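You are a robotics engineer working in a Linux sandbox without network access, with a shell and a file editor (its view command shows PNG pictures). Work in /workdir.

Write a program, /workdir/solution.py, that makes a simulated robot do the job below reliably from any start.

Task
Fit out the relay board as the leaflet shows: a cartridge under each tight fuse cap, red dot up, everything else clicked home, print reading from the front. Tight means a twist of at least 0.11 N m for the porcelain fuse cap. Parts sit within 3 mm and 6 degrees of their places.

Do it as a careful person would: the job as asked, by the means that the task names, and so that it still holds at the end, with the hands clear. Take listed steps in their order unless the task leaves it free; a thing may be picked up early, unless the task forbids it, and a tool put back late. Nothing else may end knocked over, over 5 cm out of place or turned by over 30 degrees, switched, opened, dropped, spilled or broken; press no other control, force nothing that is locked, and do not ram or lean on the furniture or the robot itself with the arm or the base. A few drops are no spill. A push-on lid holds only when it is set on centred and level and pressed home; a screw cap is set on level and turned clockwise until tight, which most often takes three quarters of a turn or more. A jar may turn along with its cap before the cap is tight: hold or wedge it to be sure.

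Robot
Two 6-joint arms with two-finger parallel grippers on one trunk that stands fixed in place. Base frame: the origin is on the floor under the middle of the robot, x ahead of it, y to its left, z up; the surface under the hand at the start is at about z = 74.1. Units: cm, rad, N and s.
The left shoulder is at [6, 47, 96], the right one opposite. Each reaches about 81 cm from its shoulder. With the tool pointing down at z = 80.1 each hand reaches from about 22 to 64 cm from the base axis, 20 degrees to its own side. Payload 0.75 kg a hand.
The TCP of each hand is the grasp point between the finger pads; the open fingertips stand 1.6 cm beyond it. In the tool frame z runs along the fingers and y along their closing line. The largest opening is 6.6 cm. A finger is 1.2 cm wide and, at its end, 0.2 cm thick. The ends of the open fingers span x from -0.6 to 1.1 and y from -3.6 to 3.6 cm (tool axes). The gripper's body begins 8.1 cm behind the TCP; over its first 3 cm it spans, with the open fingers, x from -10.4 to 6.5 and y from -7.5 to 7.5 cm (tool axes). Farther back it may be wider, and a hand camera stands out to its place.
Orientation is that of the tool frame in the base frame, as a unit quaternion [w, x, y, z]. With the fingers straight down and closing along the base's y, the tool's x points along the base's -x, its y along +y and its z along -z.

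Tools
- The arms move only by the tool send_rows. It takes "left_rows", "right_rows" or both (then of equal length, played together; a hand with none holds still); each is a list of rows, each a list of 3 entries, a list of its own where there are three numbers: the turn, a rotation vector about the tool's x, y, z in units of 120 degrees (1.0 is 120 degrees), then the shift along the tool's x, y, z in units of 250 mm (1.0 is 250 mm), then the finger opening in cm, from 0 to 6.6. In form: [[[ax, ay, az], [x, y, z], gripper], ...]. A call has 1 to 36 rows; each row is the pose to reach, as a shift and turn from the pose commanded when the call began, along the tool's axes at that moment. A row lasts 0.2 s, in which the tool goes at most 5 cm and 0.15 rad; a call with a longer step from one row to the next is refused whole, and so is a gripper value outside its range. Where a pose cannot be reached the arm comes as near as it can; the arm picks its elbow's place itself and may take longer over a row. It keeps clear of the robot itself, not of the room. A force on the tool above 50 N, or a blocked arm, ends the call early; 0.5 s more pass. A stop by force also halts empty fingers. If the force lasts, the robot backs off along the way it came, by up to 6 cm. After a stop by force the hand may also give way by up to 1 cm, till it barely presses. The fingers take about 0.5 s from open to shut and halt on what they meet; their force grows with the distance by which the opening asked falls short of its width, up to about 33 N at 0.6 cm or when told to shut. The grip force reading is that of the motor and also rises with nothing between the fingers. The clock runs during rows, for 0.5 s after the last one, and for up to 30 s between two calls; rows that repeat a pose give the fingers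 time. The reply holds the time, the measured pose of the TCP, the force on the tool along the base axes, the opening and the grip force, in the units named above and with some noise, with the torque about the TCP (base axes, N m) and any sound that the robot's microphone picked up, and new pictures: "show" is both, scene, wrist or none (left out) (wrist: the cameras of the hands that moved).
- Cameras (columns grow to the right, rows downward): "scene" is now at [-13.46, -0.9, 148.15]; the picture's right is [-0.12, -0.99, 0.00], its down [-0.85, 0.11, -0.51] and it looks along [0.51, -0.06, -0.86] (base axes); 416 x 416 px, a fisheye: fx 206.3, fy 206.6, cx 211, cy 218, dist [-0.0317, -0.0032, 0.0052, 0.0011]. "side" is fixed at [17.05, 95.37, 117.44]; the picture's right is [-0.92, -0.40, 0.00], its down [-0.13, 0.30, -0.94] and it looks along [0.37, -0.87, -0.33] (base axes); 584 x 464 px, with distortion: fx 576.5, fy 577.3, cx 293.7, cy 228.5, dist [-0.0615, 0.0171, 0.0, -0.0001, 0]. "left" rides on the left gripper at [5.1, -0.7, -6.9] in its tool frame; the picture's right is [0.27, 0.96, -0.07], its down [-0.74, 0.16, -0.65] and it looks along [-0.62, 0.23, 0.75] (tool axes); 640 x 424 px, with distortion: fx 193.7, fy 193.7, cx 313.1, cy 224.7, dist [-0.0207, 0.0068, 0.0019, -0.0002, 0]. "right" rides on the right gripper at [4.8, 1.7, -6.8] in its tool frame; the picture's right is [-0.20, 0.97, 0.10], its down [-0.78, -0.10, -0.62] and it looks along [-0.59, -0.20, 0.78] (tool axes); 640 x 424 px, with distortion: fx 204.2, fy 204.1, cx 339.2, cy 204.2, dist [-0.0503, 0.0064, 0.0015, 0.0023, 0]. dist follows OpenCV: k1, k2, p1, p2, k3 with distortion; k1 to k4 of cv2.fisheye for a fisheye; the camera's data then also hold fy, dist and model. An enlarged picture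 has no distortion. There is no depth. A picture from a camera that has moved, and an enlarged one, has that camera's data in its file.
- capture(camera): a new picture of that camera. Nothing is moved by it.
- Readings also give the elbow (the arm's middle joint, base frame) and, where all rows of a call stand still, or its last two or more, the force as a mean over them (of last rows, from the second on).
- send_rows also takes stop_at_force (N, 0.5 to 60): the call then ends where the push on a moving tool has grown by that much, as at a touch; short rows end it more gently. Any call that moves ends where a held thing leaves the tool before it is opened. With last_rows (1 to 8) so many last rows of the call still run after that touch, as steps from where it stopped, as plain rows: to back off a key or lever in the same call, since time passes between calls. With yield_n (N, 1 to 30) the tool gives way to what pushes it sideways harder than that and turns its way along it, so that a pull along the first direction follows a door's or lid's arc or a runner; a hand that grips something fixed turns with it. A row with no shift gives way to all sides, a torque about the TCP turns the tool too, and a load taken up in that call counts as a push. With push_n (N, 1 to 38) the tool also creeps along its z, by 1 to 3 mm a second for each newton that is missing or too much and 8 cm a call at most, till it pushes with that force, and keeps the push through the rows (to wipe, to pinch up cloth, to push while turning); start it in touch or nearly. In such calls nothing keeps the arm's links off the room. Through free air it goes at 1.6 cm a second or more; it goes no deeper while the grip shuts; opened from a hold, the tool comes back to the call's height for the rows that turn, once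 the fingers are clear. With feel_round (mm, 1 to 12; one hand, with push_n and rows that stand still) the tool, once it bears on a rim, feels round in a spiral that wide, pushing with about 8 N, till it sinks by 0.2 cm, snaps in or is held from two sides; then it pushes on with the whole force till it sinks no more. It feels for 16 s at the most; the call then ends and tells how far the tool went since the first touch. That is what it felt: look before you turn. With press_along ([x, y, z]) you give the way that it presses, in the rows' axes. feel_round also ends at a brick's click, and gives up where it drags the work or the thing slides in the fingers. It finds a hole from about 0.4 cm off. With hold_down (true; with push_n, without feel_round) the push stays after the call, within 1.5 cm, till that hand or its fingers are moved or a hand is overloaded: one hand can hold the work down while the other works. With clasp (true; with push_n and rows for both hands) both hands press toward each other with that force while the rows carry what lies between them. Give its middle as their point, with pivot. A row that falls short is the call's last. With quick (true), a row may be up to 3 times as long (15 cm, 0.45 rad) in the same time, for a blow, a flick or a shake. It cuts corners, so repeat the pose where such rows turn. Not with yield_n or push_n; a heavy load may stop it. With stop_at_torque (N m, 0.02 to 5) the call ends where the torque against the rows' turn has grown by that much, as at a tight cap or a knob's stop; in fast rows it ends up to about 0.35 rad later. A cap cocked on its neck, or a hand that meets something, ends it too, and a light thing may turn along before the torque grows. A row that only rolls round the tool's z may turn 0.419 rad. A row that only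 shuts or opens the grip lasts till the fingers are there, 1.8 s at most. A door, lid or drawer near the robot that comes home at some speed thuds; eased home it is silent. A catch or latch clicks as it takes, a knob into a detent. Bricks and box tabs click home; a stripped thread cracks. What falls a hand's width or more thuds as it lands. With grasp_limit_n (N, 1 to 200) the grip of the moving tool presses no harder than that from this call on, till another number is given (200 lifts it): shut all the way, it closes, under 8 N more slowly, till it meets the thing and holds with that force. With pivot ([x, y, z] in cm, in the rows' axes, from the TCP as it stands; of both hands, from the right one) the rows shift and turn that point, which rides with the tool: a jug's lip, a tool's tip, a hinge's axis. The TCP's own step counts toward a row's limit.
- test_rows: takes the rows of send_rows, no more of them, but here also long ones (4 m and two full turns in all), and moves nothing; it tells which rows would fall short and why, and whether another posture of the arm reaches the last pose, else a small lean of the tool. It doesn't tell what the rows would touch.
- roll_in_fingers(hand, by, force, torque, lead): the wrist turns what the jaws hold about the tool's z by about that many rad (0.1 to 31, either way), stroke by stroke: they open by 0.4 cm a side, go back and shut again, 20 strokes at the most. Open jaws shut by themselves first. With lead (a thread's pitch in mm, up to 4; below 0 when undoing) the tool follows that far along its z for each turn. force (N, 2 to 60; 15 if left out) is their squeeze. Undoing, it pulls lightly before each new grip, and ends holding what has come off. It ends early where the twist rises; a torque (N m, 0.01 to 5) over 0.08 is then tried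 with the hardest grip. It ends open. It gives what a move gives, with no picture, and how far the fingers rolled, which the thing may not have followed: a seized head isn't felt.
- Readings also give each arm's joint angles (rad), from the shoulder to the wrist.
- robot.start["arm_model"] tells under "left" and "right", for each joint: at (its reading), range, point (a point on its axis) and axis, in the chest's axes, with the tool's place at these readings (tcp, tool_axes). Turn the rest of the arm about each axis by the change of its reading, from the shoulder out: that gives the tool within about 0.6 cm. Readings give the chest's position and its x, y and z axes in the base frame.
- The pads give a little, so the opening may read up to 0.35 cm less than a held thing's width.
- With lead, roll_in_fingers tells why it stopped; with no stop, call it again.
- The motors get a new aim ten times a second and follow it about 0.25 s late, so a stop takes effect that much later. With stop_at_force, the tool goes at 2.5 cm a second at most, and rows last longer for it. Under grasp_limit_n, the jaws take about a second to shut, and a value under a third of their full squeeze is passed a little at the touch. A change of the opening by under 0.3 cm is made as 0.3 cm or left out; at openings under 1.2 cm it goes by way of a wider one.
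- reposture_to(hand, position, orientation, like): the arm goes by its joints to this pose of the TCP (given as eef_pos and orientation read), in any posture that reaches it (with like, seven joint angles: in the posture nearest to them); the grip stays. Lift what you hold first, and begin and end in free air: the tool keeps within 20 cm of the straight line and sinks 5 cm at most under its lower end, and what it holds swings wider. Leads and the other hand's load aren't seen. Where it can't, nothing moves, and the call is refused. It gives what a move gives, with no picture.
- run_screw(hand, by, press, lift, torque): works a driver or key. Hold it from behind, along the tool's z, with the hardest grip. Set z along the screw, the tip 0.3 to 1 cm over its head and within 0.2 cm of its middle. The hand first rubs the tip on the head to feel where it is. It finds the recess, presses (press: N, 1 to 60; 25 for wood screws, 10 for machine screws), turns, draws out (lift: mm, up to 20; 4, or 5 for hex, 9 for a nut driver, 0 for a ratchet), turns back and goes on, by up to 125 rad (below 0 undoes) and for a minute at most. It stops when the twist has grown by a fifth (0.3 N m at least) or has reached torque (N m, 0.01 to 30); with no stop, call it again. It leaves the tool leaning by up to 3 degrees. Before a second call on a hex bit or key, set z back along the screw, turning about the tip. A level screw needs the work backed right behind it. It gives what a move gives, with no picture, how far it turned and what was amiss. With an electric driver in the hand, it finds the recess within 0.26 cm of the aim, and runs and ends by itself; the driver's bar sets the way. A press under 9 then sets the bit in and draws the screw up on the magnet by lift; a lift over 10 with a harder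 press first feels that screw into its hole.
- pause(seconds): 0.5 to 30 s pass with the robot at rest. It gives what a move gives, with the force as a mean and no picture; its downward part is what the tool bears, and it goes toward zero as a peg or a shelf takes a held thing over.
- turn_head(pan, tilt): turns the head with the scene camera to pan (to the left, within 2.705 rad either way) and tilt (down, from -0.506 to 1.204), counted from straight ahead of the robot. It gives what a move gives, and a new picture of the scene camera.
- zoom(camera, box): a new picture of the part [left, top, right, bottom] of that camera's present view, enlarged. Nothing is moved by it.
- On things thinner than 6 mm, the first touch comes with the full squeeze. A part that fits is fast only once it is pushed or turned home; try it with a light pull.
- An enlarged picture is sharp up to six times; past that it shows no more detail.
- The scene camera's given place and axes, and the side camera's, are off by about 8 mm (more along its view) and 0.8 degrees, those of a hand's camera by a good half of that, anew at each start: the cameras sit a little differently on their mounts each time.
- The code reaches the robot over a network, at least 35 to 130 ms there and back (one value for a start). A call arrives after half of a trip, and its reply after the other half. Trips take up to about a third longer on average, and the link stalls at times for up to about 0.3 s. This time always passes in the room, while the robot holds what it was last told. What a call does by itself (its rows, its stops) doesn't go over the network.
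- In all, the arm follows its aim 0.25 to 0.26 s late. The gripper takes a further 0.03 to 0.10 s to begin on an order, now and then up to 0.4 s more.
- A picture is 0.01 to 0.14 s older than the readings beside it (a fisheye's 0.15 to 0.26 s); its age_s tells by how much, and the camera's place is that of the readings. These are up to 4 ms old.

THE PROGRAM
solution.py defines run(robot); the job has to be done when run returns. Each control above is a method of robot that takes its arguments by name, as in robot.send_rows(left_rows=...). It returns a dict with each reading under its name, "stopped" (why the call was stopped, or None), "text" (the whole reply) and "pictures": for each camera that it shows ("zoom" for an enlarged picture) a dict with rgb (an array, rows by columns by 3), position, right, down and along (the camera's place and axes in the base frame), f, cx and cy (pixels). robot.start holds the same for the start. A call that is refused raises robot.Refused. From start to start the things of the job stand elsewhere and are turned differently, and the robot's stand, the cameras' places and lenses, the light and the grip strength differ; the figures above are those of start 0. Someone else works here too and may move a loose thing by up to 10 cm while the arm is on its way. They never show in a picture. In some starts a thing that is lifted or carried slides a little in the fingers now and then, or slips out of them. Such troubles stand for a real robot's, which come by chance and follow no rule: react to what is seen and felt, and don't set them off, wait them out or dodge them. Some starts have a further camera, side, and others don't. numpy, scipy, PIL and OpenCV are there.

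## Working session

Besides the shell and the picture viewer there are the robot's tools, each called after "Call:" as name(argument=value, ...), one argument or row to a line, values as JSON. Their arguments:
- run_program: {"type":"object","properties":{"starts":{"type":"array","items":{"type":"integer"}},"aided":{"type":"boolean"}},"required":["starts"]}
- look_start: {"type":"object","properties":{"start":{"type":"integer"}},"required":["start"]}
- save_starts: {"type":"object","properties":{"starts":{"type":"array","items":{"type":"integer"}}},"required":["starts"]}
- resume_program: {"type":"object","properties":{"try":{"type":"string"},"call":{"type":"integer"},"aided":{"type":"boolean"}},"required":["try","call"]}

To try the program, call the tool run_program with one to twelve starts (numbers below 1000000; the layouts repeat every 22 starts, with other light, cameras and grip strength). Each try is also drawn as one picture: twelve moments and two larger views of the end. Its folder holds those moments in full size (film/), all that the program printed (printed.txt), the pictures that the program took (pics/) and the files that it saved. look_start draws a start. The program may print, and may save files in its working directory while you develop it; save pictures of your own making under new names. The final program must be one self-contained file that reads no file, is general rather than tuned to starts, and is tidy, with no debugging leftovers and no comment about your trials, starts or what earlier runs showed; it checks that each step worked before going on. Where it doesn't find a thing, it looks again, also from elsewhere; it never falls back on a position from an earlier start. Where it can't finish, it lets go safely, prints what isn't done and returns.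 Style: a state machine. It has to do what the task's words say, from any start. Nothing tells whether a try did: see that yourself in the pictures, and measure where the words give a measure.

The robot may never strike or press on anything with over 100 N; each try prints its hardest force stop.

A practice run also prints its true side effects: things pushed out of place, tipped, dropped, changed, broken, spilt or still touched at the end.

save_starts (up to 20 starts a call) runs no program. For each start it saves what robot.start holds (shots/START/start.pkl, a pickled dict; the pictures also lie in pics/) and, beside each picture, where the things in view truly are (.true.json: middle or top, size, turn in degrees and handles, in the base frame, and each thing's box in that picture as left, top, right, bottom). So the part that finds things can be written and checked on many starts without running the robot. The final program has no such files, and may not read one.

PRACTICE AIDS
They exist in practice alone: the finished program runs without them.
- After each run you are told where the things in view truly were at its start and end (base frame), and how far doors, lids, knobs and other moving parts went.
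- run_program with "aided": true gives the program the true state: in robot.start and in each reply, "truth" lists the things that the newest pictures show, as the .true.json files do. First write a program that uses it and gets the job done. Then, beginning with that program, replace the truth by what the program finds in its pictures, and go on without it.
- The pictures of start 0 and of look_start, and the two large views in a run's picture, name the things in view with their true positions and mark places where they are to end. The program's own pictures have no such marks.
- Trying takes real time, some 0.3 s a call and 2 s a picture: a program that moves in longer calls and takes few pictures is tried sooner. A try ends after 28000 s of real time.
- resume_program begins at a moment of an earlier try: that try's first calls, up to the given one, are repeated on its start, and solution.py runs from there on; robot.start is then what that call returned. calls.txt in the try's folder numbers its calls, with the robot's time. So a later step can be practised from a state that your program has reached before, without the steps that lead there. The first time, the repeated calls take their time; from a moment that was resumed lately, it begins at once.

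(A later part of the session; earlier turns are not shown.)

View /workdir/tmp/m.png

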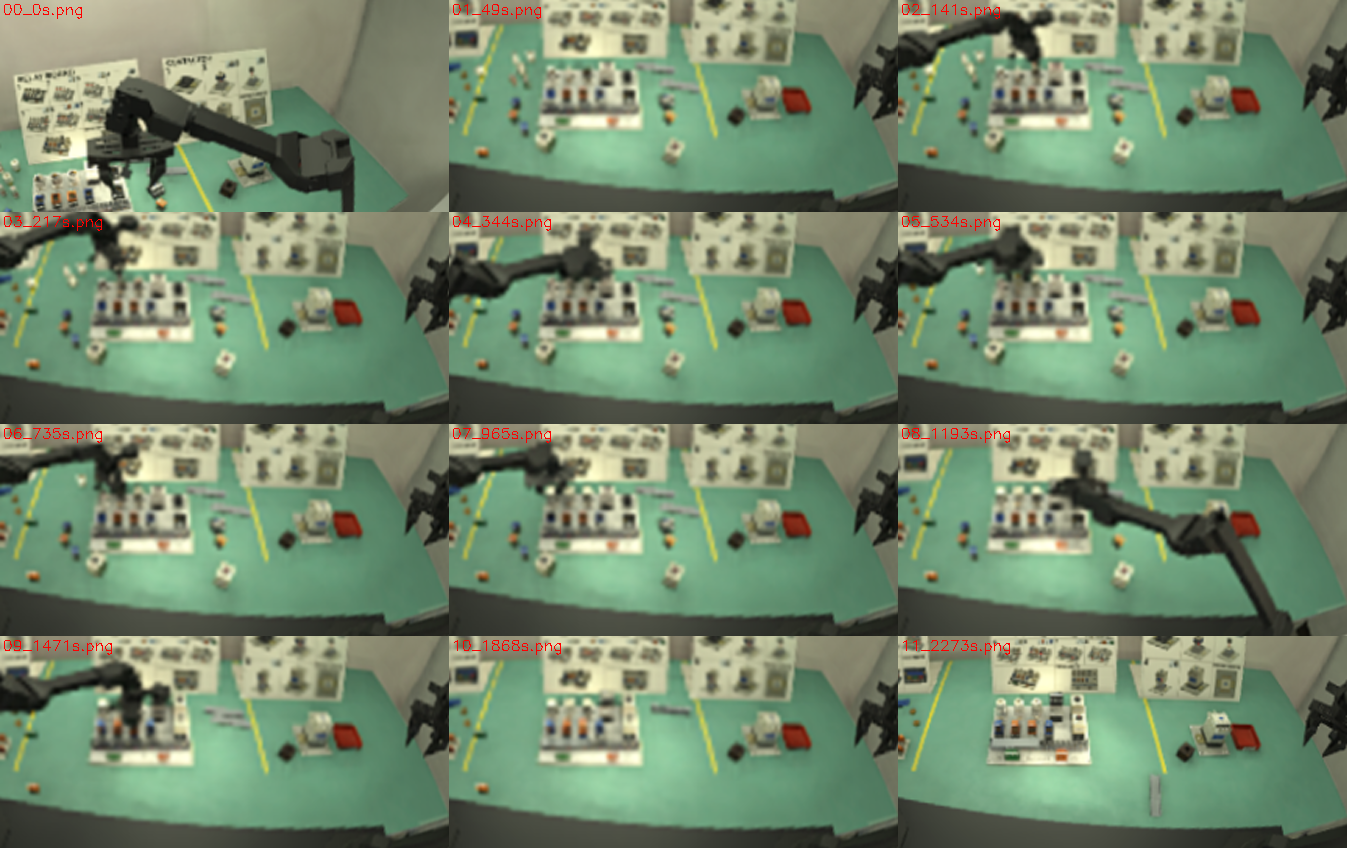

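```bash
cd /workdir && P=runs/036_start59/pics && ls $P/*.png | sed 's/.*\///;s/_zoom.png//' | sort -n | awk '$1>560 && $1<903' | tr '\n' ' ' && python tmp/mont.py tmp/m.png 4 0.55 $(for n in 832 835 853 855 863 873 875 902; do echo $P/${n}_zoom.png; done); sed -n 770,813p runs/036_start59/calls.txt | tr '\n' ';'
```

```text
561 563 572 578 580 581 594 595 598 611 613 621 631 633 634 654 655 657 668 670 671 687 688 691 698 700 701 726 727 729 737 739 740 754 755 757 765 767 768 779 780 784 791 793 801 815 817 818 831 832 835 853 855 863 873 875 876 898 899 902 770 1478.2 s send_rows;771 1480.0 s send_rows;772 1481.4 s send_rows;773 1481.5 s zoom;774 1481.8 s zoom;775 1488.9 s send_rows;776 1494.9 s send_rows;777 1495.0 s zoom;778 1496.8 s send_rows;779 1498.4 s send_rows;780 1500.1 s send_rows;781 1501.3 s send_rows;782 1502.5 s send_rows;783 1503.7 s send_rows;784 1504.9 s send_rows;785 1506.1 s send_rows;786 1506.9 s send_rows;787 1507.8 s send_rows;788 1508.6 s send_rows;789 1509.4 s send_rows;790 1510.2 s send_rows;791 1511.0 s send_rows;792 1512.5 s send_rows;793 1517.1 s send_rows;794 1521.3 s send_rows;795 1521.4 s zoom;796 1523.2 s send_rows;797 1523.3 s zoom;798 1524.9 s send_rows;799 1526.5 s send_rows;800 1528.3 s send_rows;801 1530.2 s send_rows;802 1532.4 s send_rows;803 1539.6 s send_rows;804 1545.9 s send_rows;805 1546.0 s zoom;806 1547.7 s send_rows;807 1549.3 s send_rows;808 1551.0 s send_rows;809 1551.8 s send_rows;810 1552.6 s send_rows;811 1553.4 s send_rows;812 1554.8 s send_rows;813 1561.3 s send_rows;
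```

View /workdir/tmp/m.png

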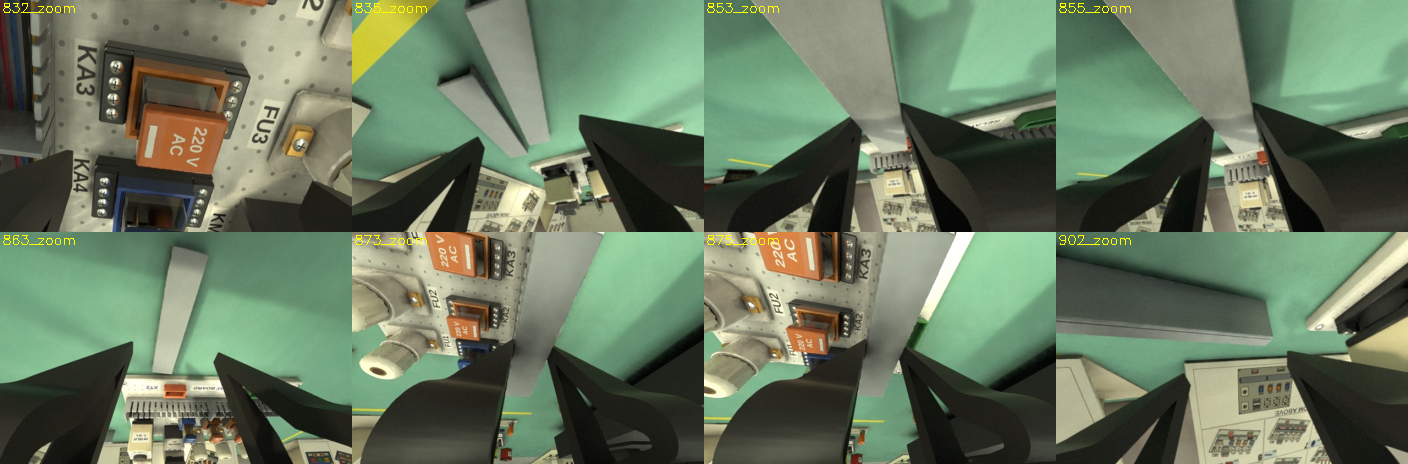

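```bash
cd /workdir && cat > tmp/q2.py <<'E'
import cv2,glob,numpy as np,sys
ims=[]
for d in sorted(glob.glob('runs/%s_start*'%sys.argv[1]),key=lambda d:int(d.split('start')[1])):
    f=sorted(glob.glob(d+'/film/*.png'))[-1]
    i=cv2.imread(f)
    c=cv2.resize(i[160:272,245:405],None,fx=2.9,fy=2.9,interpolation=cv2.INTER_CUBIC)
    cv2.putText(c,d.split('_')[-1],(2,14),0,.55,(0,0,255),2);ims.append(c)
while len(ims)%3: ims.append(ims[0]*0)
cv2.imwrite('tmp/m.png',np.vstack([np.hstack(ims[k:k+3]) for k in range(0,len(ims),3)]))
E
python tmp/q2.py 036
```

```text
(no output)
```

View /workdir/tmp/m.png

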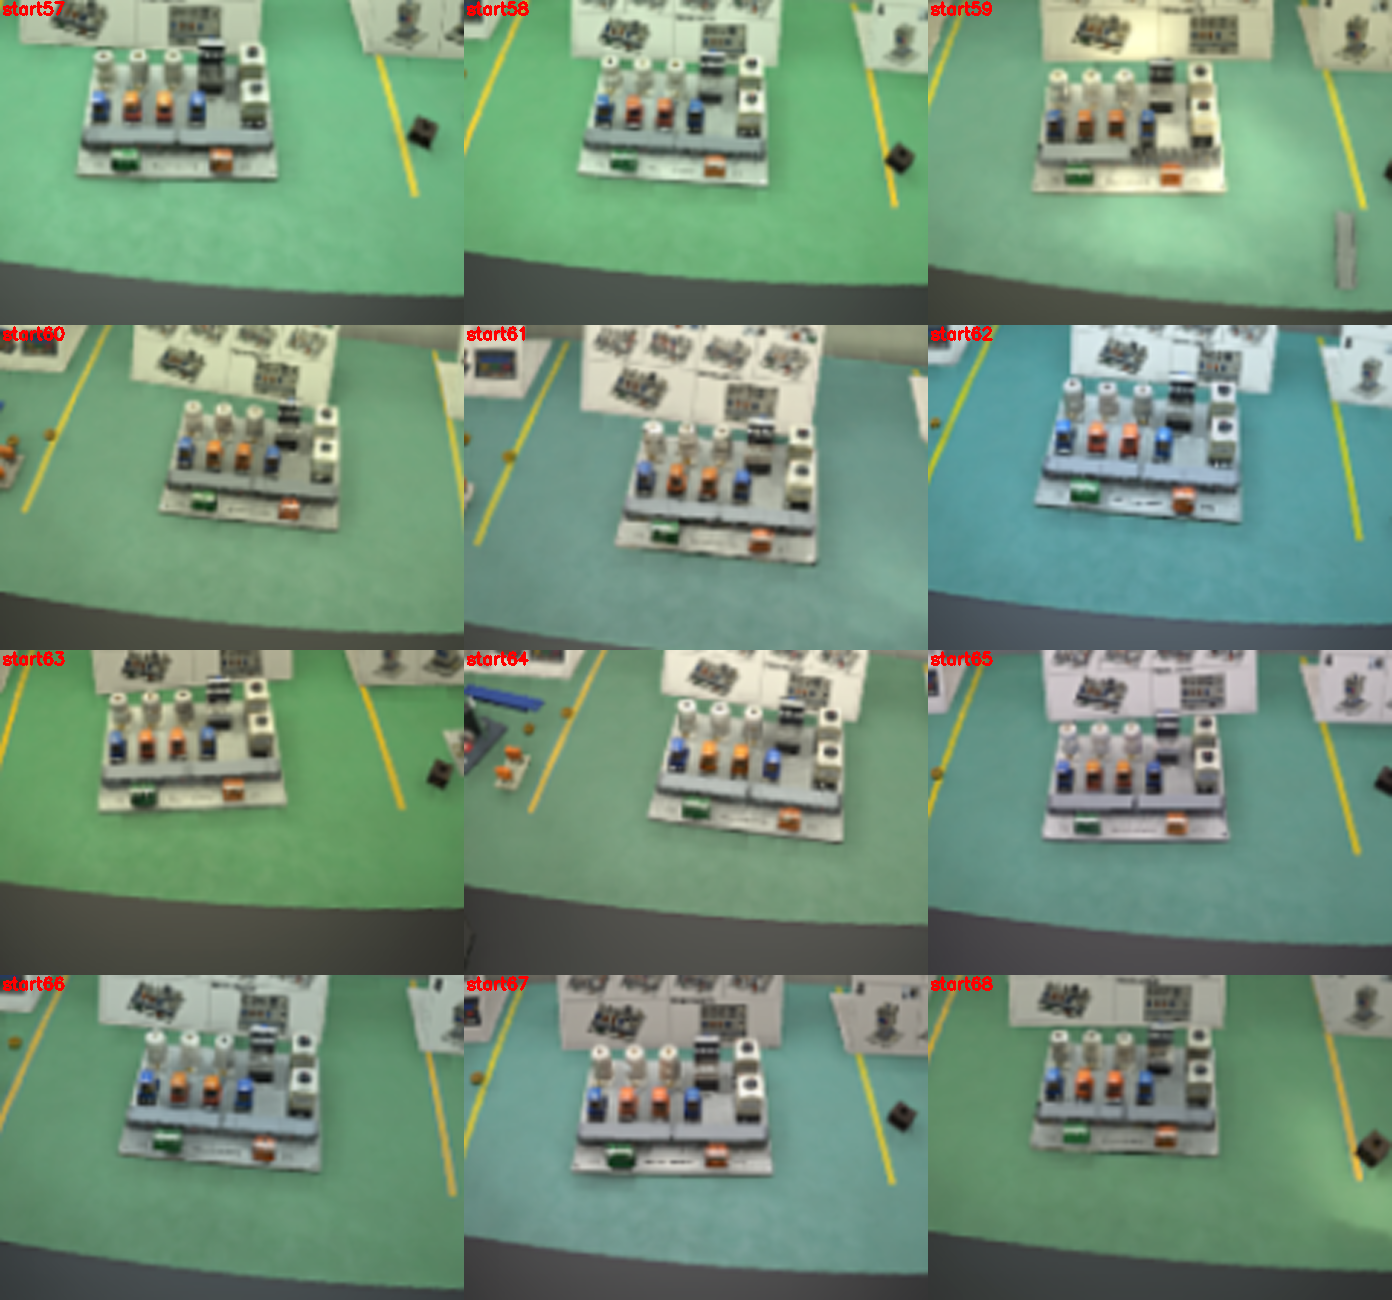

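```bash
cd /workdir && python dev/build.py dev/dbg.py && cat dev/only.py dev/drop.py dev/stop.py dev/ed.py
```

```text
LIMIT=3000
Job.open_seats=lambda s:[(k,x) for k in s.bench.kinds[6:7] for x in s.bench.open_seats(k)]
_mis=Bench.missing
Bench.missing=lambda s,k:_mis(s,k)*k.is_slender
_res=restore
def restore(j,*a):
    _res(j,*a);j.attempts.clear();j.searches.clear();j.setbacks=0;j.bench.mishaps=[];return j.survey
# ---- dev layer: lets parts fall, to practise the recovery
LIMIT=7500;DROP={'rows':0,'done':set(),'rng':None}
_get=Spy.__getattr__
def _ga(s,k):
    f=_get(s,k)
    def g(**kw):
        n,DROP['rows']=DROP['rows'],0;key=[x for x in kw if x.endswith('_rows')][0];rows=kw[key][:n+2]
        for r in rows[-3:]: r[2]=min(JOB[0].arm.width+0.9,6.6)
        o=dict(f(**{key:rows}));o['stopped']='DROPPED at row %d'%n;return o
    return g if k=='send_rows' and DROP['rows'] else f
Spy.__getattr__=_ga
@wrapm(Job,'carry')
def _(s,go):
    DROP['rng']=rng=DROP['rng'] or np.random.default_rng(int(s.bench.board[1,3]*1e4)%9973);k=s.move.part.kind
    if k not in DROP['done']:
        DROP['done'].add(k)
        if rng.random()<(0.35 if 'relay' in k.name or 'terminal' in k.name else 0.7): DROP['rows']=int(rng.integers(4,15))
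    return go()
@wrapm(Job,'choose')
def _(s,go):
    return go() if any('relay' in k.name for k,_ in s.open_seats()) else s.finish
LIMIT=2400
"""tiny patch helper: ed(file, old, new)"""
def ed(f,old,new):
    import glob
    f=glob.glob(f'/workdir/src/{f}_*.py')[0] if len(f)==1 else f
    s=open(f).read();assert s.count(old)==1,(f,s.count(old),old[:60]);open(f,'w').write(s.replace(old,new))
def edfun(f,name,new):
    """replace a whole def (or class) by name"""
    import glob,ast
    f=glob.glob(f'/workdir/src/{f}_*.py')[0] if len(f)==1 else f
    s=open(f).read();n=[x for x in ast.walk(ast.parse(s)) if getattr(x,'name',None)==name and isinstance(x,(ast.FunctionDef,ast.ClassDef))];assert len(n)==1,(name,len(n))
    L=s.split('\n');a=min([n[0].lineno]+[d.lineno for d in n[0].decorator_list]);L[a-1:n[0].end_lineno]=new.strip('\n').split('\n');open(f,'w').write('\n'.join(L))
```

Call:
run_program(
  starts=[59],
)

```text
start 59: the program ran to its end; ended at 1803 s after 988 calls; force stops 0; side effects: none; picture: runs/037_start59/film.png
truly, at the start (base frame, cm): fuse cartridge middle [52.9, 31.8, 76.6], turned -87.0 degrees; fuse cartridge middle [53.7, 36.6, 76.6], turned -92.0 degrees; fuse cartridge middle [64.4, 39.4, 76.6], turned -129.0 degrees; porcelain fuse cap middle [65.8, 33.7, 76.2], turned -89.0 degrees; porcelain fuse cap middle [59.5, 35.5, 76.2], turned -33.0 degrees; porcelain fuse cap middle [57.1, 50.7, 76.2], turned 10.0 degrees; blue plug-in relay middle [35.1, 27.4, 76.2], turned -65.0 degrees; orange plug-in relay middle [39.1, 32.0, 76.2], turned -94.0 degrees; orange plug-in relay middle [44.2, -14.0, 76.2], turned 131.0 degrees; blue plug-in relay middle [44.2, 32.7, 76.2], turned -114.0 degrees; plug-in timer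 middle [31.4, 20.0, 77.4], turned 64.0 degrees; plug-in timer middle [31.6, -14.7, 77.4], turned -115.0 degrees; auxiliary contact block middle [51.1, -13.6, 76.0], turned -65.0 degrees; green terminal block middle [45.3, 46.2, 75.7], turned 88.0 degrees; orange terminal block middle [25.9, 38.0, 75.7], turned 109.0 degrees; duct cover middle [59.3, -18.7, 74.8], turned -96.0 degrees
truly, at the end (base frame, cm): fuse cartridge middle [57.6, 17.8, 78.6], turned -111.0 degrees; fuse cartridge middle [58.3, 12.2, 78.6], turned -177.0 degrees; fuse cartridge middle [57.0, 23.6, 78.6], turned 161.0 degrees; porcelain fuse cap middle [57.0, 23.6, 79.6], turned -54.0 degrees; porcelain fuse cap middle [58.3, 12.1, 79.6], turned -38.0 degrees; porcelain fuse cap middle [57.7, 17.9, 79.6], turned 42.0 degrees; blue plug-in relay middle [48.9, 22.7, 78.3], turned -84.0 degrees; orange plug-in relay middle [49.5, 17.6, 78.3], turned -84.0 degrees; orange plug-in relay middle [50.1, 12.5, 78.3], turned -84.0 degrees; blue plug-in relay middle [50.6, 7.3, 78.3], turned -84.0 degrees; plug-in timer middle [59.7, -0.7, 79.6], turned -84.0 degrees; plug-in timer middle [51.6, -1.6, 79.6], turned -84.0 degrees; auxiliary contact block middle [59.0, 6.0, 83.1], turned -84.0 degrees; green terminal block middle [39.9, 16.9, 77.2], turned -84.0 degrees; orange terminal block middle [41.4, 2.6, 77.2], turned -84.0 degrees; duct cover middle [43.7, 16.8, 77.8], turned 96.0 degrees
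The relay board is fitted out.
```

```bash
cd /workdir && grep -n -A12 "inspect duct" runs/037_start59/log.txt | grep -v "push\|bring" | cut -c1-170 | head -70; grep -n "VERDICT duct" -A2 runs/037_start59/log.txt | cut -c1-170; sed -n '/def cover_shape/,/^def /p' src/c_models.py
```

```text
341:#776 t1477 r1180 inspect duct cover stage right cost 9.47 tilt 25 [ 59.52 -18.68]
342-  seen 1.48 [-0.1 -0.4 -0.0 0.0 -0.0 0.1] lean 0
343-#779 t1490 r1187 take
344-#783 t1496 r1191 carry
345-  hold [0.2 -0.3 0.5 -0.2 -0.3 0.4] 0.93 0.91 w 2.88 2.94
346-#786 t1505 r1199 set_down
348-  hold [-0.0 0.4 0.2 -0.0 -0.1 0.0] 0.97 0.95 w 2.88 2.94
350-#790 t1510 r1204 release
351-#793 t1516 r1207 choose
352:#793 t1516 r1207 inspect duct cover fit left cost 1.44 tilt 5 [32.  0.]
353-  seen 1.46 [-0.4 -1.4 -0.0 0.0 0.0 -0.0] lean 0
354-#796 t1530 r1214 take
355-#803 t1538 r1218 carry
356-  hold [0.3 0.5 -1.1 -0.0 -1.2 -0.4] 0.75 0.90 w 2.88 2.94
357-#805 t1544 r1223 align
359-  hold [0.1 0.2 0.1 0.0 -0.1 -0.0] 0.71 0.73 w 2.88 2.94
360-  board [-0.0 0.0 -0.3 -0.2 -0.1 0.0] 0.68
361-#817 t1555 r1232 insert
362-#819 t1557 r1234 fasten
363-#819 t1557 r1234 press
--
376:#832 t1574 r1249 inspect duct cover drag right cost 29.16 tilt 48 [ 66.96 -10.45]
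377-  seen 1.73 [1.7 -1.4 0.0 -0.0 -0.0 -0.2] lean 0
378-#835 t1586 r1256 drag
379-#840 t1598 r1264 survey
380- missing []
381-#851 t1603 r1275 choose
382:#851 t1603 r1276 inspect duct cover fit right cost 7.80 tilt 25 [ 54.65 -17.73]
383-  seen 1.35 [0.4 -0.2 -0.0 0.0 -0.0 -0.0] lean 0
384-#853 t1616 r1282 take
385-#858 t1623 r1286 carry
386-  hold [-0.0 -0.0 0.2 -0.1 0.1 0.4] 0.88 0.90 w 2.88 2.94
387-#860 t1628 r1292 align
389-  hold [0.0 0.1 -0.6 -0.0 -0.3 0.1] 0.94 0.93 w 2.88 2.94
390-  board [0.3 -0.3 -0.2 0.3 -0.1 -0.1] 0.67
391-#873 t1639 r1302 insert
392-#875 t1641 r1304 fasten
393-#875 t1641 r1304 press
374:  VERDICT duct cover ok [-0.13  0.16 -0.59 -0.19 -0.44 -0.52] 0.59 True
375-#832 t1574 r1249 choose
376-#832 t1574 r1249 inspect duct cover drag right cost 29.16 tilt 48 [ 66.96 -10.45]
--
426:  VERDICT duct cover ok [-0.03  0.23  0.01 -0.06  0.24 -0.09] 0.63 True
427-#920 t1695 r1359 choose
428-#920 t1695 r1359 inspect green terminal block fit left cost 1.41 tilt 0 [45.73 45.83]
def cover_shape():
    shape = Shape()
    length, width, top, wall = _(14.166), _(3.085), _(1.131), _(0.18)
    shape.box(length, width, top - wall, top, GREY)
    for side in (-1, 1):
        shape.box(length, wall, _(-0.016), top - wall, GREY, (0, side * (width - wall) / 2))
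    shape.solid((-length / 2, -width / 2, 0), (length / 2, width / 2, top))
    return shape


def block(width, depth, height):
```

```bash
cd /workdir && cat src/b_shapes.py && sed -n '/^class View/,$p' src/d_vision.py
```

```text
# --------------------------------------------------------------------------- shapes

def rect(width, depth, z):
    return np.array([[-1, -1, 0], [1, -1, 0], [1, 1, 0], [-1, 1, 0]]) * [width / 2, depth / 2, 0] + [0, 0, z]


def disc(radius, z, corners=24):
    angle = np.arange(corners) * 2 * np.pi / corners
    radius = radius / (1 - (np.pi / corners) ** 2 / 3)
    return np.c_[radius * np.cos(angle), radius * np.sin(angle), np.full(corners, z)]


def lattice(low, high, step):
    """Points all over the faces of a box."""
    ticks = [np.linspace(a, b, int((b - a) / step) + 2) for a, b in zip(low, high)]
    points = np.stack(np.meshgrid(*ticks), -1).reshape(-1, 3)
    return points[(np.isclose(points, low) | np.isclose(points, high)).any(1)]


class Shape:
    """A thing's looks: flat coloured faces and the edges between them. Its `solids` are what is in the way."""

    def __init__(self):
        self.points, self.faces, self.colours, self.solids, self.ragged = [], [], [], [], []

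    def loft(self, rings, colours, at=(0, 0)):
        """Skins a stack of rings and closes its ends; `at` is an x, y offset or a pose."""
        place = at if np.ndim(at) == 2 else shift(*at)
        colours = np.broadcast_to(colours, (len(rings), 3))
        first, count = len(self.points), len(rings[0])
        self.points += list(apply(place, np.concatenate(rings)))
        for level, colour in enumerate(colours[:-1]):
            low = first + level * count
            for i in range(count):
                j = (i + 1) % count
                self.faces.append([low + i, low + j, low + count + j, low + count + i])
                self.colours.append(colour)
        self.faces.append(list(range(len(self.points) - count, len(self.points))))
        self.colours.append(colours[-1])
        if len(rings) > 1:
            self.faces.append(list(range(first, first + count))[::-1])
            self.colours.append(colours[0])
        low, high = np.min(self.points[first:], 0), np.max(self.points[first:], 0)
        if (high - low > (1.2, 1.2, 0.3)).all():
            self.solid(low, high, count > 4)

    def solid(self, low, high, is_round=False):
        """Adds a block: its middle, its half sizes and the radius of its upright edges."""
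        half = np.subtract(high, low) / 2
        self.solids.append(np.r_[low + half, half, half[0] * is_round])

    def box(self, width, depth, low, high, colour, at=(0, 0), bevel=0.0):
        rings = [rect(width, depth, low), rect(width, depth, high - bevel)]
        if bevel:
            rings.append(rect(width - 2 * bevel, depth - 2 * bevel, high))
        self.loft(rings, colour, at)

    def lettering(self, width, height, place):
        """A line of print: a grey patch without clear edges."""
        self.ragged.append(len(self.faces))
        self.loft([rect(width, height, 0)], (140, 140, 135), place)

    def hull(self, size=1.0):
        return self.middle + size * (lattice(self.low, self.high, 1.2) - self.middle)

    def level(self, place):
        """The base's axes at the shape's middle, in the shape's own axes."""
        return inv(place) @ pose(apply(place, self.middle))

    def turned(self, place, x=0.0, y=0.0, z=0.0):
        """A pose of the shape, turned about the base's axes through its middle."""
        return place @ self.level(place) @ turn(x, y, z) @ inv(self.level(place))

    def finish(self, scale=1.0):
        self.points, self.solids = np.array(self.points) * scale, np.array(self.solids) * scale
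        self.low, self.high = self.points.min(0), self.points.max(0)
        self.middle = np.array([0, 0, (self.low[2] + self.high[2]) / 2])
        self.radius = norm(self.points - self.middle, axis=1).max()
        self.colours = np.array(self.colours, np.float32)
        self.anchors = np.array([face[0] for face in self.faces])
        a, b, c = (self.points[[face[k * len(face) // 3] for face in self.faces]] for k in range(3))
        self.normals = unit(np.cross(b - a, c - a))
        sides = {}
        for index, face in enumerate(self.faces):
            for edge in zip(face, face[1:] + face[:1]):
                sides.setdefault(tuple(sorted(edge)), []).append(index)
        self.edges = np.array(list(sides))
        self.sides = np.array([(pair[0], pair[-1]) for pair in sides.values()])
        left, right = self.sides.T
        self.marked = ((left == right) | ((self.normals[left] * self.normals[right]).sum(1) < 0.85)
                       | (self.colours[left] != self.colours[right]).any(1)) & ~np.isin(left, self.ragged)
        self.corners = np.concatenate(self.faces)
        self.starts = np.cumsum([0] + [len(face) for face in self.faces[:-1]])
        return self
class View:
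    """A picture without distortion, and the pose of the camera that took it."""

    def __init__(self, rgb, focal, centre, camera, usual_mat=MAT):
        self.rgb, self.focal, self.centre, self.camera = rgb.astype(np.float32), focal, np.array(centre), camera
        self.size, self.usual_mat = np.array(rgb.shape[1::-1]), np.array(usual_mat, np.float32)

    @classmethod
    def of(cls, picture, usual_mat=MAT):
        centre = picture["cx"] - 0.5, picture["cy"] - 0.5
        return cls(np.asarray(picture["rgb"]), picture["f"], centre, camera_pose(picture), usual_mat)

    def project(self, points):
        return points[..., :2] / np.maximum(points[..., 2:], 1e-3) * self.focal + self.centre

    def pixels(self, points):
        return self.project(apply(inv(self.camera), points))

    def grid(self):
        return np.stack(np.meshgrid(*map(np.arange, self.size)), -1)

    def rays(self, pixels):
        flat = (np.asarray(pixels) - self.centre) / self.focal
        return np.concatenate([flat, np.ones_like(flat[..., :1])], -1)

    def onto(self, pixels, point):
        """Where the rays of these pixels reach the height of a point."""
        rays = self.rays(pixels) @ self.camera[:3, :3].T
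        return self.camera[:3, 3] + rays * (point[2] - self.camera[2, 3]) / np.minimum(rays[..., 2:], -1e-3)

    def towards(self, point, density, radius):
        """The picture of a camera turned to a point: `density` pixels a cm, `radius` cm around the point."""
        along = point - self.camera[:3, 3]
        right = unit(np.cross(self.camera[:3, 1], along))
        camera = self.camera.copy()
        camera[:3, :3] = np.stack([right, np.cross(unit(along), right), unit(along)], 1)
        half, focal = int(radius * density), density * norm(along)
        grid = np.stack(np.meshgrid(*[np.arange(-half, half + 1) / focal] * 2, 1.0), -1)[:, :, 0]
        smooth = cv2.GaussianBlur(self.rgb, (0, 0), np.clip(0.4 * self.focal / focal, 0.1, 4))
        return View(sample(smooth, self.pixels(apply(camera, grid))), focal, (half, half), camera, self.mat_colour)

    def inside(self, pixels, margin=0):
        return ((pixels >= margin) & (pixels <= self.size - 1 - margin)).all(-1)

    def reduced(self, factor):
        width, height = self.size // factor
        rgb = cv2.resize(self.rgb[:height * factor, :width * factor], (width, height), interpolation=cv2.INTER_AREA)
        return View(rgb, self.focal / factor, (self.centre + 0.5) / factor - 0.5, self.camera, self.mat_colour)

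    def mat_colour(self):
        pixels = self.rgb[::4, ::4].reshape(-1, 3)
        red, green, blue = np.log(pixels.T + 12)
        greenness = (green - red) * (green > blue - 0.1) * (pixels[:, 1] > max(0.45 * self.usual_mat[1], 50))
        mat = pixels[greenness > max(0.5 * np.percentile(greenness, 88), 0.05)]
        return np.median(mat, 0) if len(mat) > 0.05 * len(pixels) else self.usual_mat

    @property
    def exposure(self):
        """How bright this picture shows things, judged by the mat."""
        return np.clip((self.mat_colour.mean() / np.mean(MAT)) ** 0.8, 0.7, 1.5)

    def off_mat(self):
        """Which pixels have another hue than the mat."""
        hue, mat = (np.diff(np.log(rgb + 12)) for rgb in (self.rgb, self.mat_colour))
        return norm(hue - mat, axis=2) > 0.5 * norm(mat)


def from_above(views, table, density=4):
    """Joins pictures from one viewpoint into one that is square to the table."""
    camera = pose(views[0].camera[:3, 3], (np.pi, 0, 0))
    grid = np.stack(np.meshgrid(np.arange(20, 88, 1 / density), np.arange(64, -52, -1 / density), table), -1)[:, :, 0]
    rgb, least = np.full(grid.shape, best_view(views, grid.mean((0, 1))).mat_colour), np.full(grid.shape[:2], 0.5)
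    for view in views:
        pixels = view.pixels(grid)
        outward = np.abs(pixels / view.size - 0.5).max(-1)
        rgb[outward < least] = sample(cv2.GaussianBlur(view.rgb, (0, 0), 1.2), pixels)[outward < least]
        least = np.minimum(least, outward)
    return View(rgb, density * (camera[2, 3] - table), (camera[:2, 3] - grid[0, 0, :2]) * [density, -density], camera)


def best_view(views, point):
    return min(views, key=lambda view: np.abs(view.pixels(point) / view.size - 0.5).max())


def camera_pose(picture):
    axes = np.stack([picture["right"], picture["down"], picture["along"]], 1)
    return pose(picture["position"], Rotation.from_matrix(axes).as_rotvec())


def sample(image, pixels):
    return cv2.remap(image, pixels.astype(np.float32), None, cv2.INTER_LINEAR, borderMode=cv2.BORDER_REPLICATE)


def clip_near(polygon):
    """The part of a polygon that lies in front of the camera."""
    kept = []
    for a, b in zip(polygon, np.roll(polygon, -1, 0)):
        if a[2] >= NEAR:
            kept.append(a)
        if (a[2] >= NEAR) != (b[2] >= NEAR):
            kept.append(a + (b - a) * (NEAR - a[2]) / (b[2] - a[2]))
    return np.array(kept)


class Drawing:
    """What a view should show of some shapes: colour, nearness (1 / depth) and the owner of each pixel."""

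    def __init__(self, view, things):
        width, height = view.size
        self.nearness = np.zeros((height, width), np.float32)
        faces = np.zeros((height, width), np.int32)
        palette, owners = [view.mat_colour[None]], [-1]
        across = ((np.arange(width) - view.centre[0]) / view.focal).astype(np.float32)
        down = ((np.arange(height) - view.centre[1]) / view.focal).astype(np.float32)[:, None]
        for owner, (shape, place) in enumerate(things):
            place = inv(view.camera) @ place
            points = apply(place, shape.points)
            normals = shape.normals @ place[:3, :3].T
            offsets = (normals * points[shape.anchors]).sum(1)
            pixels = view.project(points)
            low = np.minimum.reduceat(np.c_[pixels, points[:, 2]][shape.corners], shape.starts)
            high = np.maximum.reduceat(np.c_[pixels, points[:, 2]][shape.corners], shape.starts)
            shown = ((offsets < -1e-3) & (high[:, 2] > NEAR) & (high[:, :2] > 0).all(1)
                     & (low[:, :2] < view.size - 1).all(1))
            boxes = np.c_[np.clip(low[:, :2], 0, view.size), np.clip(high[:, :2] + 2, 0, view.size)].astype(int)
            for index in np.flatnonzero(shown):
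                face = shape.faces[index]
                outline = pixels[face] if low[index, 2] >= NEAR else view.project(clip_near(points[face]))
                x0, y0, x1, y1 = boxes[index].tolist()
                cover = np.zeros((y1 - y0, x1 - x0), np.uint8)
                cv2.fillConvexPoly(cover, ((outline - (x0, y0)) * 16).astype(np.int32), 1, shift=4)
                a, b, c = (normals[index] / offsets[index]).tolist()
                nearness = np.minimum(a * across[x0:x1] + (b * down[y0:y1] + c), 1 / max(float(low[index, 2]), NEAR))
                front = (nearness > self.nearness[y0:y1, x0:x1]) & cover.view(bool)
                np.copyto(self.nearness[y0:y1, x0:x1], nearness, where=front)
                faces[y0:y1, x0:x1][front] = len(owners) + index
            light = 0.58 + 0.42 * np.clip(normals @ view.camera[2, :3], -0.4, 1)
            palette.append(np.minimum(shape.colours * light[:, None] * view.exposure, 255))
            owners += [owner] * len(shape.faces)
        self.rgb = np.concatenate(palette).astype(np.float32)[faces]
        self.owner = np.array(owners)[faces]


# --------------------------------------------------------------------------- fitting shapes to pictures

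class Clues:
    """Points of a shape, a direction in the picture for each, and where along it the picture may show them."""

    def __init__(self, view, points, normals, found):
        self.view, self.points, self.normals, self.found = view, points, normals, found

    def misses(self, place):
        """Pixels from each point to its nearest candidate."""
        gaps = self.found - (self.view.pixels(apply(place, self.points)) * self.normals).sum(1)[:, None]
        return gaps[np.arange(len(gaps)), np.abs(gaps).argmin(1)]

    def slopes(self, place):
        """How the points move along their directions with a small change of the pose."""
        place = inv(self.view.camera) @ place
        seen = apply(place, self.points)
        pull = np.c_[self.normals, -(self.normals * seen[:, :2]).sum(1) / seen[:, 2]] * (self.view.focal / seen[:, 2:])
        pull = pull @ place[:3, :3]
        return np.c_[pull, np.cross(self.points, pull)]


class Outline:
    """Points on the visible edges of a shape, with the change of colour expected across each."""

    def __init__(self, view, shape, place, others=(), step=5.0):
        drawing = Drawing(view, [(shape, place), *others])
        place = inv(view.camera) @ place
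        points = apply(place, shape.points)
        facing = ((shape.normals @ place[:3, :3].T) * points[shape.anchors]).sum(1) < 0
        left, right = facing[shape.sides].T
        edges = np.flatnonzero((left != right) | (left & shape.marked))
        ends = points[shape.edges[edges]]
        length = norm(ends[:, 1] - ends[:, 0], axis=1) * view.focal / np.maximum(ends[:, :, 2].mean(1), 5.0)
        length = np.minimum(length, norm(np.diff(view.project(ends), axis=1)[:, 0], axis=1))
        total = np.r_[0, np.cumsum(length)]
        marks = np.arange(step / 2, total[-1], step)
        which = np.searchsorted(total, marks, side="right") - 1
        share = ((marks - total[which]) / length[which])[:, None]
        start, along = ends[which, 0], ends[which, 1] - ends[which, 0]
        spots = start + share * along
        pixels = view.project(spots)
        normals = unit(view.project(spots + 1e-3 * along) - pixels)[:, ::-1] * [1, -1]
        keep = np.flatnonzero(view.inside(pixels, 5) & (spots[:, 2] > NEAR))

        def beside(image, distance):
            column, row = np.rint(pixels[keep] + distance * normals[keep]).astype(int).T
            return image[row, column]

        nearness = 1 / spots[keep, 2] * (1 + 1.5 / view.focal)
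        unhidden = np.minimum.reduce([beside(drawing.nearness, d) for d in (-1.2, 0, 1.2)]) <= nearness
        foreign = cv2.dilate(np.where(drawing.owner > 0, drawing.nearness, 0), np.ones((7, 7)))
        contrast = (beside(drawing.rgb, 1.8) - beside(drawing.rgb, -1.8)) @ OPPONENT.T
        usable = unhidden & (beside(foreign, 0) < nearness) & (norm(contrast, axis=1) > 18)
        keep = keep[usable]
        self.view, self.contrast = view, contrast[usable]
        self.points, self.normals = apply(inv(place), spots[keep]), normals[keep]
        self.edge, self.share = edges[which[keep]], share[keep]

    def search(self, place, reach):
        """The three likeliest edges of the picture within `reach` pixels of each point."""
        if not len(self.points):
            return Clues(self.view, self.points, self.normals, np.zeros((0, 3)))
        pixels = self.view.pixels(apply(place, self.points))
        steps = np.arange(-reach - 2, reach + 3)
        lines = pixels[:, None] + steps[:, None] * self.normals[:, None]
        sideways = self.normals[:, None, ::-1] * [1, -1]
        profile = sum(sample(self.view.rgb, lines + k * sideways) for k in (-1.2, 0, 1.2)) @ OPPONENT.T / 3
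        change = profile[:, 2:] - profile[:, :-2]
        strength = norm(change, axis=2)
        likeness = (unit(change) * unit(self.contrast)[:, None]).sum(2)[:, 1:-1]
        expected = norm(self.contrast, axis=1)[:, None]
        likeness = np.where(expected < FAINT, np.maximum(likeness, -0.6 * likeness), likeness)
        before, here, after = strength[:, :-2], strength[:, 1:-1], strength[:, 2:]
        least = np.maximum(7, 0.12 * expected)
        merit = here * likeness * ((here >= before) & (here > after) & (here > least) & (likeness > 0.3))
        offset = steps[2:-2] + 0.5 * (after - before) / np.maximum(2 * here - before - after, 1e-3)
        best = np.argsort(-merit, axis=1)[:, :3]
        merit, offset = np.take_along_axis(merit, best, 1), np.take_along_axis(offset, best, 1)
        offset[merit <= 0.4 * merit[:, :1]] = 1e4
        return Clues(self.view, self.points, self.normals, offset + (pixels * self.normals).sum(1)[:, None])


def adjust(clues, place, guess, doubt, widths):
    """Robust least squares for a pose, held to `guess` by the covariance `doubt`."""
    belief = inv(doubt)
    for width in widths:
        misses = np.concatenate([c.misses(place) for c in clues])
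        slopes = np.concatenate([c.slopes(place) for c in clues])
        weights = np.maximum(1 - (misses / (2.5 * width)) ** 2, 0) ** 2 / (2 * width) ** 2
        weighted = slopes.T * weights
        step = np.linalg.solve(weighted @ slopes + belief, weighted @ misses - belief @ to_vector(inv(guess) @ place))
        place = place @ from_vector(step)
    return place


def match_patches(view, shape, place, guess, doubt, others, half, reach):
    """Brings a large shape near its pose by finding patches of its drawing in the picture."""
    drawing = Drawing(view, [(shape, place), *others])
    drawn, real = (cv2.GaussianBlur(image @ OPPONENT.T, (0, 0), 0.8) for image in (drawing.rgb, view.rgb))
    real = cv2.copyMakeBorder(real, *[reach] * 4, cv2.BORDER_REPLICATE)
    points, found = [], []
    for x, y in itertools.product(*(range(half, side - half, half) for side in view.size)):
        window = np.s_[y - half:y + half + 1, x - half:x + half + 1]
        if drawing.owner[y, x] or (drawing.owner[window] > 0).mean() > 0.25 or norm(drawn[window].std((0, 1))) < 18:
            continue
        area = real[y - half:y + half + 2 * reach + 1, x - half:x + half + 2 * reach + 1]
        _, score, _, at = cv2.minMaxLoc(cv2.matchTemplate(area, drawn[window], cv2.TM_CCOEFF_NORMED))
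        if score > 0.5:
            points.append(view.rays((x, y)) / drawing.nearness[y, x])
            found.append((x + at[0] - reach, y + at[1] - reach))
    if len(points) < 6:
        return place
    clues = Clues(view, np.repeat(apply(inv(place) @ view.camera, points), 2, 0), np.tile(np.eye(2), (len(points), 1)),
                  np.reshape(found, (-1, 1)))
    return adjust([clues], place, guess, doubt, np.geomspace(reach, 1.0, 12))


def tint(colour):
    return colour[..., 1:] / (colour[..., :1] + 20)


def likeness_map(view, shape, place, ignore, backdrop):
    """How well the shape's drawing matches the picture when it is moved off the middle to each pixel."""
    extent = np.abs(view.pixels(apply(place, shape.points)) - view.centre).max(0)
    half = np.minimum(extent.astype(int) + 3, view.size // 2 - 1)
    size = 2 * half + 1
    fine = View(np.zeros((2 * size[1], 2 * size[0], 3)), 2 * view.focal, 2 * half + 0.5, view.camera, view.mat_colour)
    drawing = Drawing(fine, [(shape, place), *backdrop])
    drawn = cv2.GaussianBlur(cv2.resize(drawing.rgb, size, interpolation=cv2.INTER_AREA), (0, 0), 0.6) @ OPPONENT.T
    body = cv2.resize((drawing.owner == 0).astype(np.float32), size, interpolation=cv2.INTER_AREA)
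    weight = cv2.dilate(body, np.ones((5, 5)))
    weight /= max(weight.sum(), 1)
    colour, valid = (drawn * weight[..., None]).sum((0, 1)), 1 - ignore.astype(np.float32)
    drawn, real = (np.moveaxis(image - colour, 2, 0) for image in (drawn, view.rgb @ OPPONENT.T))
    room = [fft.next_fast_len(side, True) for side in valid.shape]
    drawn, real = (fft.rfft2(np.array([mask, (image ** 2).sum(0) * mask, *image * mask], np.float32), room)
                   for image, mask in ((drawn, weight), (real, valid)))
    drawn = drawn.conj()
    sums = fft.irfft2([*real * drawn[0], *real[0] * drawn[1:], (real[2:] * drawn[2:]).sum(0)], room)
    sums = np.roll(sums, half[::-1], (1, 2))[:, :view.size[1], :view.size[0]]
    seen, real_sum, drawn_sum = np.maximum(sums[0], 1e-3), sums[2:5], sums[6:9]
    real_spread, drawn_spread, shared = (total - (one * other).sum(0) / seen for total, one, other in (
        (sums[1], real_sum, real_sum), (sums[5], drawn_sum, drawn_sum), (sums[9], real_sum, drawn_sum)))
    product = np.maximum(real_spread, 0.3 * drawn_spread) * drawn_spread
    off_colour = np.maximum(norm(tint(colour + np.moveaxis(real_sum / seen, 0, 2)) - tint(colour), axis=2) - 0.3, 0)
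    return (shared / np.sqrt(np.maximum(product, 1.0)) - 1.5 * off_colour) * np.minimum(seen / 0.6, 1)


def close_up(view, point, density, radius, others):
    """A view turned to a point, and which of its pixels are outside the picture or show something in front."""
    near = view.towards(point, density, radius)
    hidden = ~view.inside(view.pixels(apply(near.camera, near.rays(near.grid()))))
    return near, hidden | (Drawing(near, others).nearness > density / near.focal) if len(others) else hidden


def locate(view, shape, place, reach, yaws, others=(), density=8.0, most=1):
    """Searches `reach` cm around a pose, at its height: (score, pose) of the best matches."""
    middle = apply(place, shape.middle)
    near, ignore = close_up(view, middle, density, reach + shape.radius + 0.5, others)
    places = [shape.turned(place, z=yaw) for yaw in yaws]
    maps = np.array([likeness_map(near, shape, turned, ignore, others if reach < 0.5 else ()) for turned in places])
    moves = near.onto(near.grid(), middle) - middle
    scores = np.where(norm(moves, axis=2) <= reach, maps.max(0), -9)
    matches = []
    for _ in range(most):
        at = np.unravel_index(scores.argmax(), scores.shape)
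        matches.append((float(scores[at]), shift(*moves[at]) @ places[maps[:, at[0], at[1]].argmax()]))
        scores[norm(moves - moves[at], axis=2) < 2.0] = -9
    return matches


def fit_edges(views, shape, place, guess, doubt, others=(), reaches=(10, 4)):
    """Fits a shape's edges to pictures from one viewpoint: its pose and the share of its edges that show."""
    for reach in reaches:
        outlines = [Outline(view, shape, place, others) for view in views]
        for near in (reach, max(reach // 2, 2)):
            clues = [outline.search(place, near) for outline in outlines]
            place = adjust(clues, place, guess, doubt, np.geomspace(near / 2, max(near / 6, 0.5), 5))
    misses = np.concatenate([c.misses(place) for c in clues])
    return place, (np.abs(misses) < 1.0).sum() / max(len(misses), 30)


def slide_to_ends(view, shape, place, others):
    """A bar's long edges do not tell where its ends are: shifts it to where its plain top begins and ends."""
    step, half, tolerance = 0.04, shape.high[0], 0.3
    lengths = np.arange(-half - 4, half + 4, step)
    grid = np.stack(np.meshgrid(lengths, np.linspace(-0.7, 0.7, 9) * shape.high[1], shape.high[2]), -1)[:, :, 0]
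    seen = apply(inv(view.camera) @ place, grid)
    pixels = view.project(seen)
    along = unit(np.gradient(pixels, axis=1))
    shown = view.inside(pixels, 3) & (seen[..., 2] > NEAR)
    shown &= sample(cv2.dilate(Drawing(view, others).nearness, np.ones((7, 7))), pixels) * (seen[..., 2] - 1) < 1
    smooth = cv2.GaussianBlur(view.rgb, (0, 0), 0.8)
    change = norm(sample(smooth, pixels + along) - sample(smooth, pixels - along), axis=2) * shown
    strength = np.log(np.maximum(np.median(change, 0) / 9, 1))
    strength *= (strength >= np.roll(strength, 1)) & (strength > np.roll(strength, -1))

    def merit(middle):
        ends = [(strength * (1 - ((lengths - end) / tolerance) ** 2)).max() for end in (middle - half, middle + half)]
        return sum(ends) - 2 * strength[np.abs(lengths - middle) < half - tolerance].sum() - 0.1 * abs(middle)

    return place @ shift(max(np.arange(-3.6, 3.61, step), key=merit))
```

```bash
cd /workdir && sed -n '/def read/,$p' src/e_arm.py | head -190
```

```text
    def read(self, reply):
        self.angles = list(reply[self.name + "_joint angles"])
        self.joints = np.delete(self.angles, 2) * np.where(np.equal(JOINT_AXES, 2), -self.side, 1)
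        rounding = reply[self.name + "_eef_pos"] - self.chain(self.joints)[0][:3, 3]
        self.joints += np.linalg.pinv(self.jacobian(self.tool[:3, 3])[:3], 0.2) @ rounding
        self.width = reply[self.name + "_grip_width"]
        self.force = np.array(reply.get(self.name + "_mean force", reply[self.name + "_wrist_force"]))
        self.torque = np.array(reply[self.name + "_torque"])

    def lose_aim(self):
        self.aim, self.aim_known = self.joints.copy(), False

    def find_aim(self):
        """Rows count from the commanded pose, which only this move in free air makes known."""
        aim = self.joints - self.play(self.joints).mean(0)
        place = self.chain(aim)[0]
        x, y, z, w = Rotation.from_matrix(place[:3, :3]).as_quat().tolist()
        self.read(self.robot.reposture_to(hand=self.name, position=place[:3, 3].tolist(), orientation=[w, x, y, z],
                                          like=self.angles))
        self.aim, self.aim_known = aim, True

    def send(self, aims, **options):
        """Commands these aims of the joints, one after the other."""
        steps = [self.aim]
        for aim in aims:
            count = int(rows_between(self.chain(steps[-1])[0], self.chain(aim)[0])) + 1
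            steps += list(np.linspace(steps[-1], aim, count + 1)[1:])
        for batch in np.array_split(steps[1:], (len(steps) + 34) // 36):
            start = inv(self.chain(self.aim)[0])
            moves = [to_vector(start @ self.chain(aim)[0]) for aim in batch]
            rows = [[(move[3:] / (120 * DEG)).tolist(), (move[:3] / 25).tolist(), self.opening] for move in moves]
            reply = self.robot.send_rows(**{self.name + "_rows": rows}, **options)
            self.read(reply)
            self.sounds += reply["text"]
            if reply["stopped"] or "out of reach" in reply["text"] and (batch != self.aim).any():
                self.lose_aim()
                raise Setback(reply["stopped"] or "the arm fell short")
            self.aim = batch[-1]

    def follow(self, path, speed=0.7, free=True):
        """Takes the joints along a path, aiming past it by their play; in free air that play is learnt."""
        path = np.array([self.joints, *path])
        tools = [self.forward(joints) for joints in path]
        marks = np.cumsum([0] + [rows_between(*pair) + 1e-6 for pair in zip(tools, tools[1:])])
        left = np.cumsum(np.minimum(0.04 * 2.0 ** np.minimum(np.arange(int(marks[-1] / speed) + 6), 6), speed))
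        stations = marks[-1] - np.r_[left[left < marks[-1]][::-1], 0]
        points = np.stack([np.interp(stations, marks, column) for column in path.T], 1)
        aims, reached = [self.aim], self.joints
        for joints in points:
            rising, falling = joints > reached + 0.03 * DEG, joints < reached - 0.03 * DEG
            up, down = joints - self.play(joints)
            aims.append(np.where(rising, up, np.where(falling, down, aims[-1])))
            reached = np.where(rising | falling, joints, reached)
        self.send(aims[1:])
        if free:
            pulled = np.abs(aims[-1] - [up, down]) < 0.04 * DEG
            lesson = np.clip(0.15 * (self.joints - reached), -0.05 * DEG, 0.05 * DEG)
            self.trim = np.clip(self.trim + pulled * lesson, -0.5 * DEG, 0.5 * DEG)

    def reach(self, tool):
        joints = self.backward(self.within_reach(tool))
        if joints is None:
            raise Setback("a pose is out of reach")
        return joints

    def line(self, start, goal):
        """Joints along the straight way between two poses."""
        shares = np.linspace(0, 1, int(3 * rows_between(start, goal)) + 2)[1:]
        return [self.reach(between(start, goal, share)) for share in shares]

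    def move(self, goal, speed=0.3, free=True):
        self.follow(self.line(self.tool, goal), speed, free)

    def error(self, goal, tip):
        """The shift of a point of the tool, and the turn, that are still missing."""
        tool = self.tool
        return np.r_[apply(goal, tip) - apply(tool, tip), to_vector(goal @ inv(tool))[3:]]

    def nudge(self, step):
        """A step of all joints. Where one is stuck, repeating the step draws on it harder, within bounds."""
        up, down = self.joints + step - self.play(self.joints)
        aim = np.clip(self.aim + step / 2, down - 0.7 * DEG, up + 0.7 * DEG)
        rising, falling = step > 0.05 * DEG, step < -0.05 * DEG
        self.send([np.select([rising, falling], [np.maximum(aim, up), np.minimum(aim, down)], aim)])

    def settle(self, goal, tip, sideways=0.05, upwards=0.35, tries=20):
        """Works off what is left of the way. Shoulder and elbow stick and slip, so small steps go to the wrist."""
        weights = 1 / np.r_[0.03, 0.03, 0.5, np.full(3, DEG)]
        ease = np.array([0.05, 0, 0, 1, 1, 1]) * DEG
        for leeway in np.maximum(np.linspace(-1, 2.5, tries), 1):
            error = self.error(goal, tip)
            if norm(error[:3]) > 0.8:
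                self.move(goal)
            elif max(norm(error[:2]) / 0.5, abs(error[2]) / upwards, norm(error[3:]) / (1.6 * DEG)) > leeway:
                self.nudge(self.reach(goal) - self.joints)
            elif norm(error[:2]) > sideways * leeway:
                slopes = self.jacobian(apply(goal, tip)) * weights[:, None] * ease
                step = ease * np.linalg.solve(slopes.T @ slopes + np.eye(6), slopes.T @ (error * weights))
                up, down = self.joints + step - self.play(self.joints)
                self.send([np.clip(self.aim + 0.6 * step, down - 0.7 * DEG, up + 0.7 * DEG)])
            else:
                return
        self.lose_aim()
        raise Setback("the hand does not get to its place")

    @property
    def has_snapped(self):
        return self.sounds.rfind("snap") > self.sounds.rfind("pop")

    def grip(self, opening, **options):
        self.opening = float(np.clip(opening, 0, OPEN))
        self.send([self.aim] * 3, **options)

    def push(self, tool, tip, force):
        """Aims past a pose by as much as makes a point of the tool press down with this force, if the shoulder can."""
        levers = self.jacobian(apply(tool, tip))[2] / -100
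        joints = self.reach(tool)
        up, down = self.play(joints)
        force = min(force, (JOINT_RANGE[1] - joints + up)[1] * STIFFNESS[1] / levers[1])
        aim = joints + force * levers / STIFFNESS - (up + down + (up - down) * np.tanh(2 * (force + 1) * levers)) / 2
        self.send([*np.linspace(self.aim, aim, 4 + int(norm(aim - self.aim) / 0.03))[1:], aim, aim])

    def look(self, point=None, radius=None):
        """The hand camera's picture: all of it, or `radius` cm around a point."""
        camera = self.tool @ self.eye
        middle, half = np.array([self.lens["cx"], self.lens["cy"]]), np.inf
        if point is not None:
            x, y, z = apply(inv(camera), point)
            density = self.lens["f"] / max(z, NEAR)
            middle, half = middle + np.array([x, y]) * density, radius * density
        reply = self.robot.zoom(camera=self.name, box=zoom_box(self.lens, middle, half))
        view = View.of(reply["pictures"]["zoom"], self.mat_colour)
        self.mat_colour = view.mat_colour
        view.camera = camera @ inv(self.chain(self.joints)[0] @ self.told_eye) @ view.camera
        return view

    def fingers(self):
        return fingers_shape(self.width), self.tool
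```

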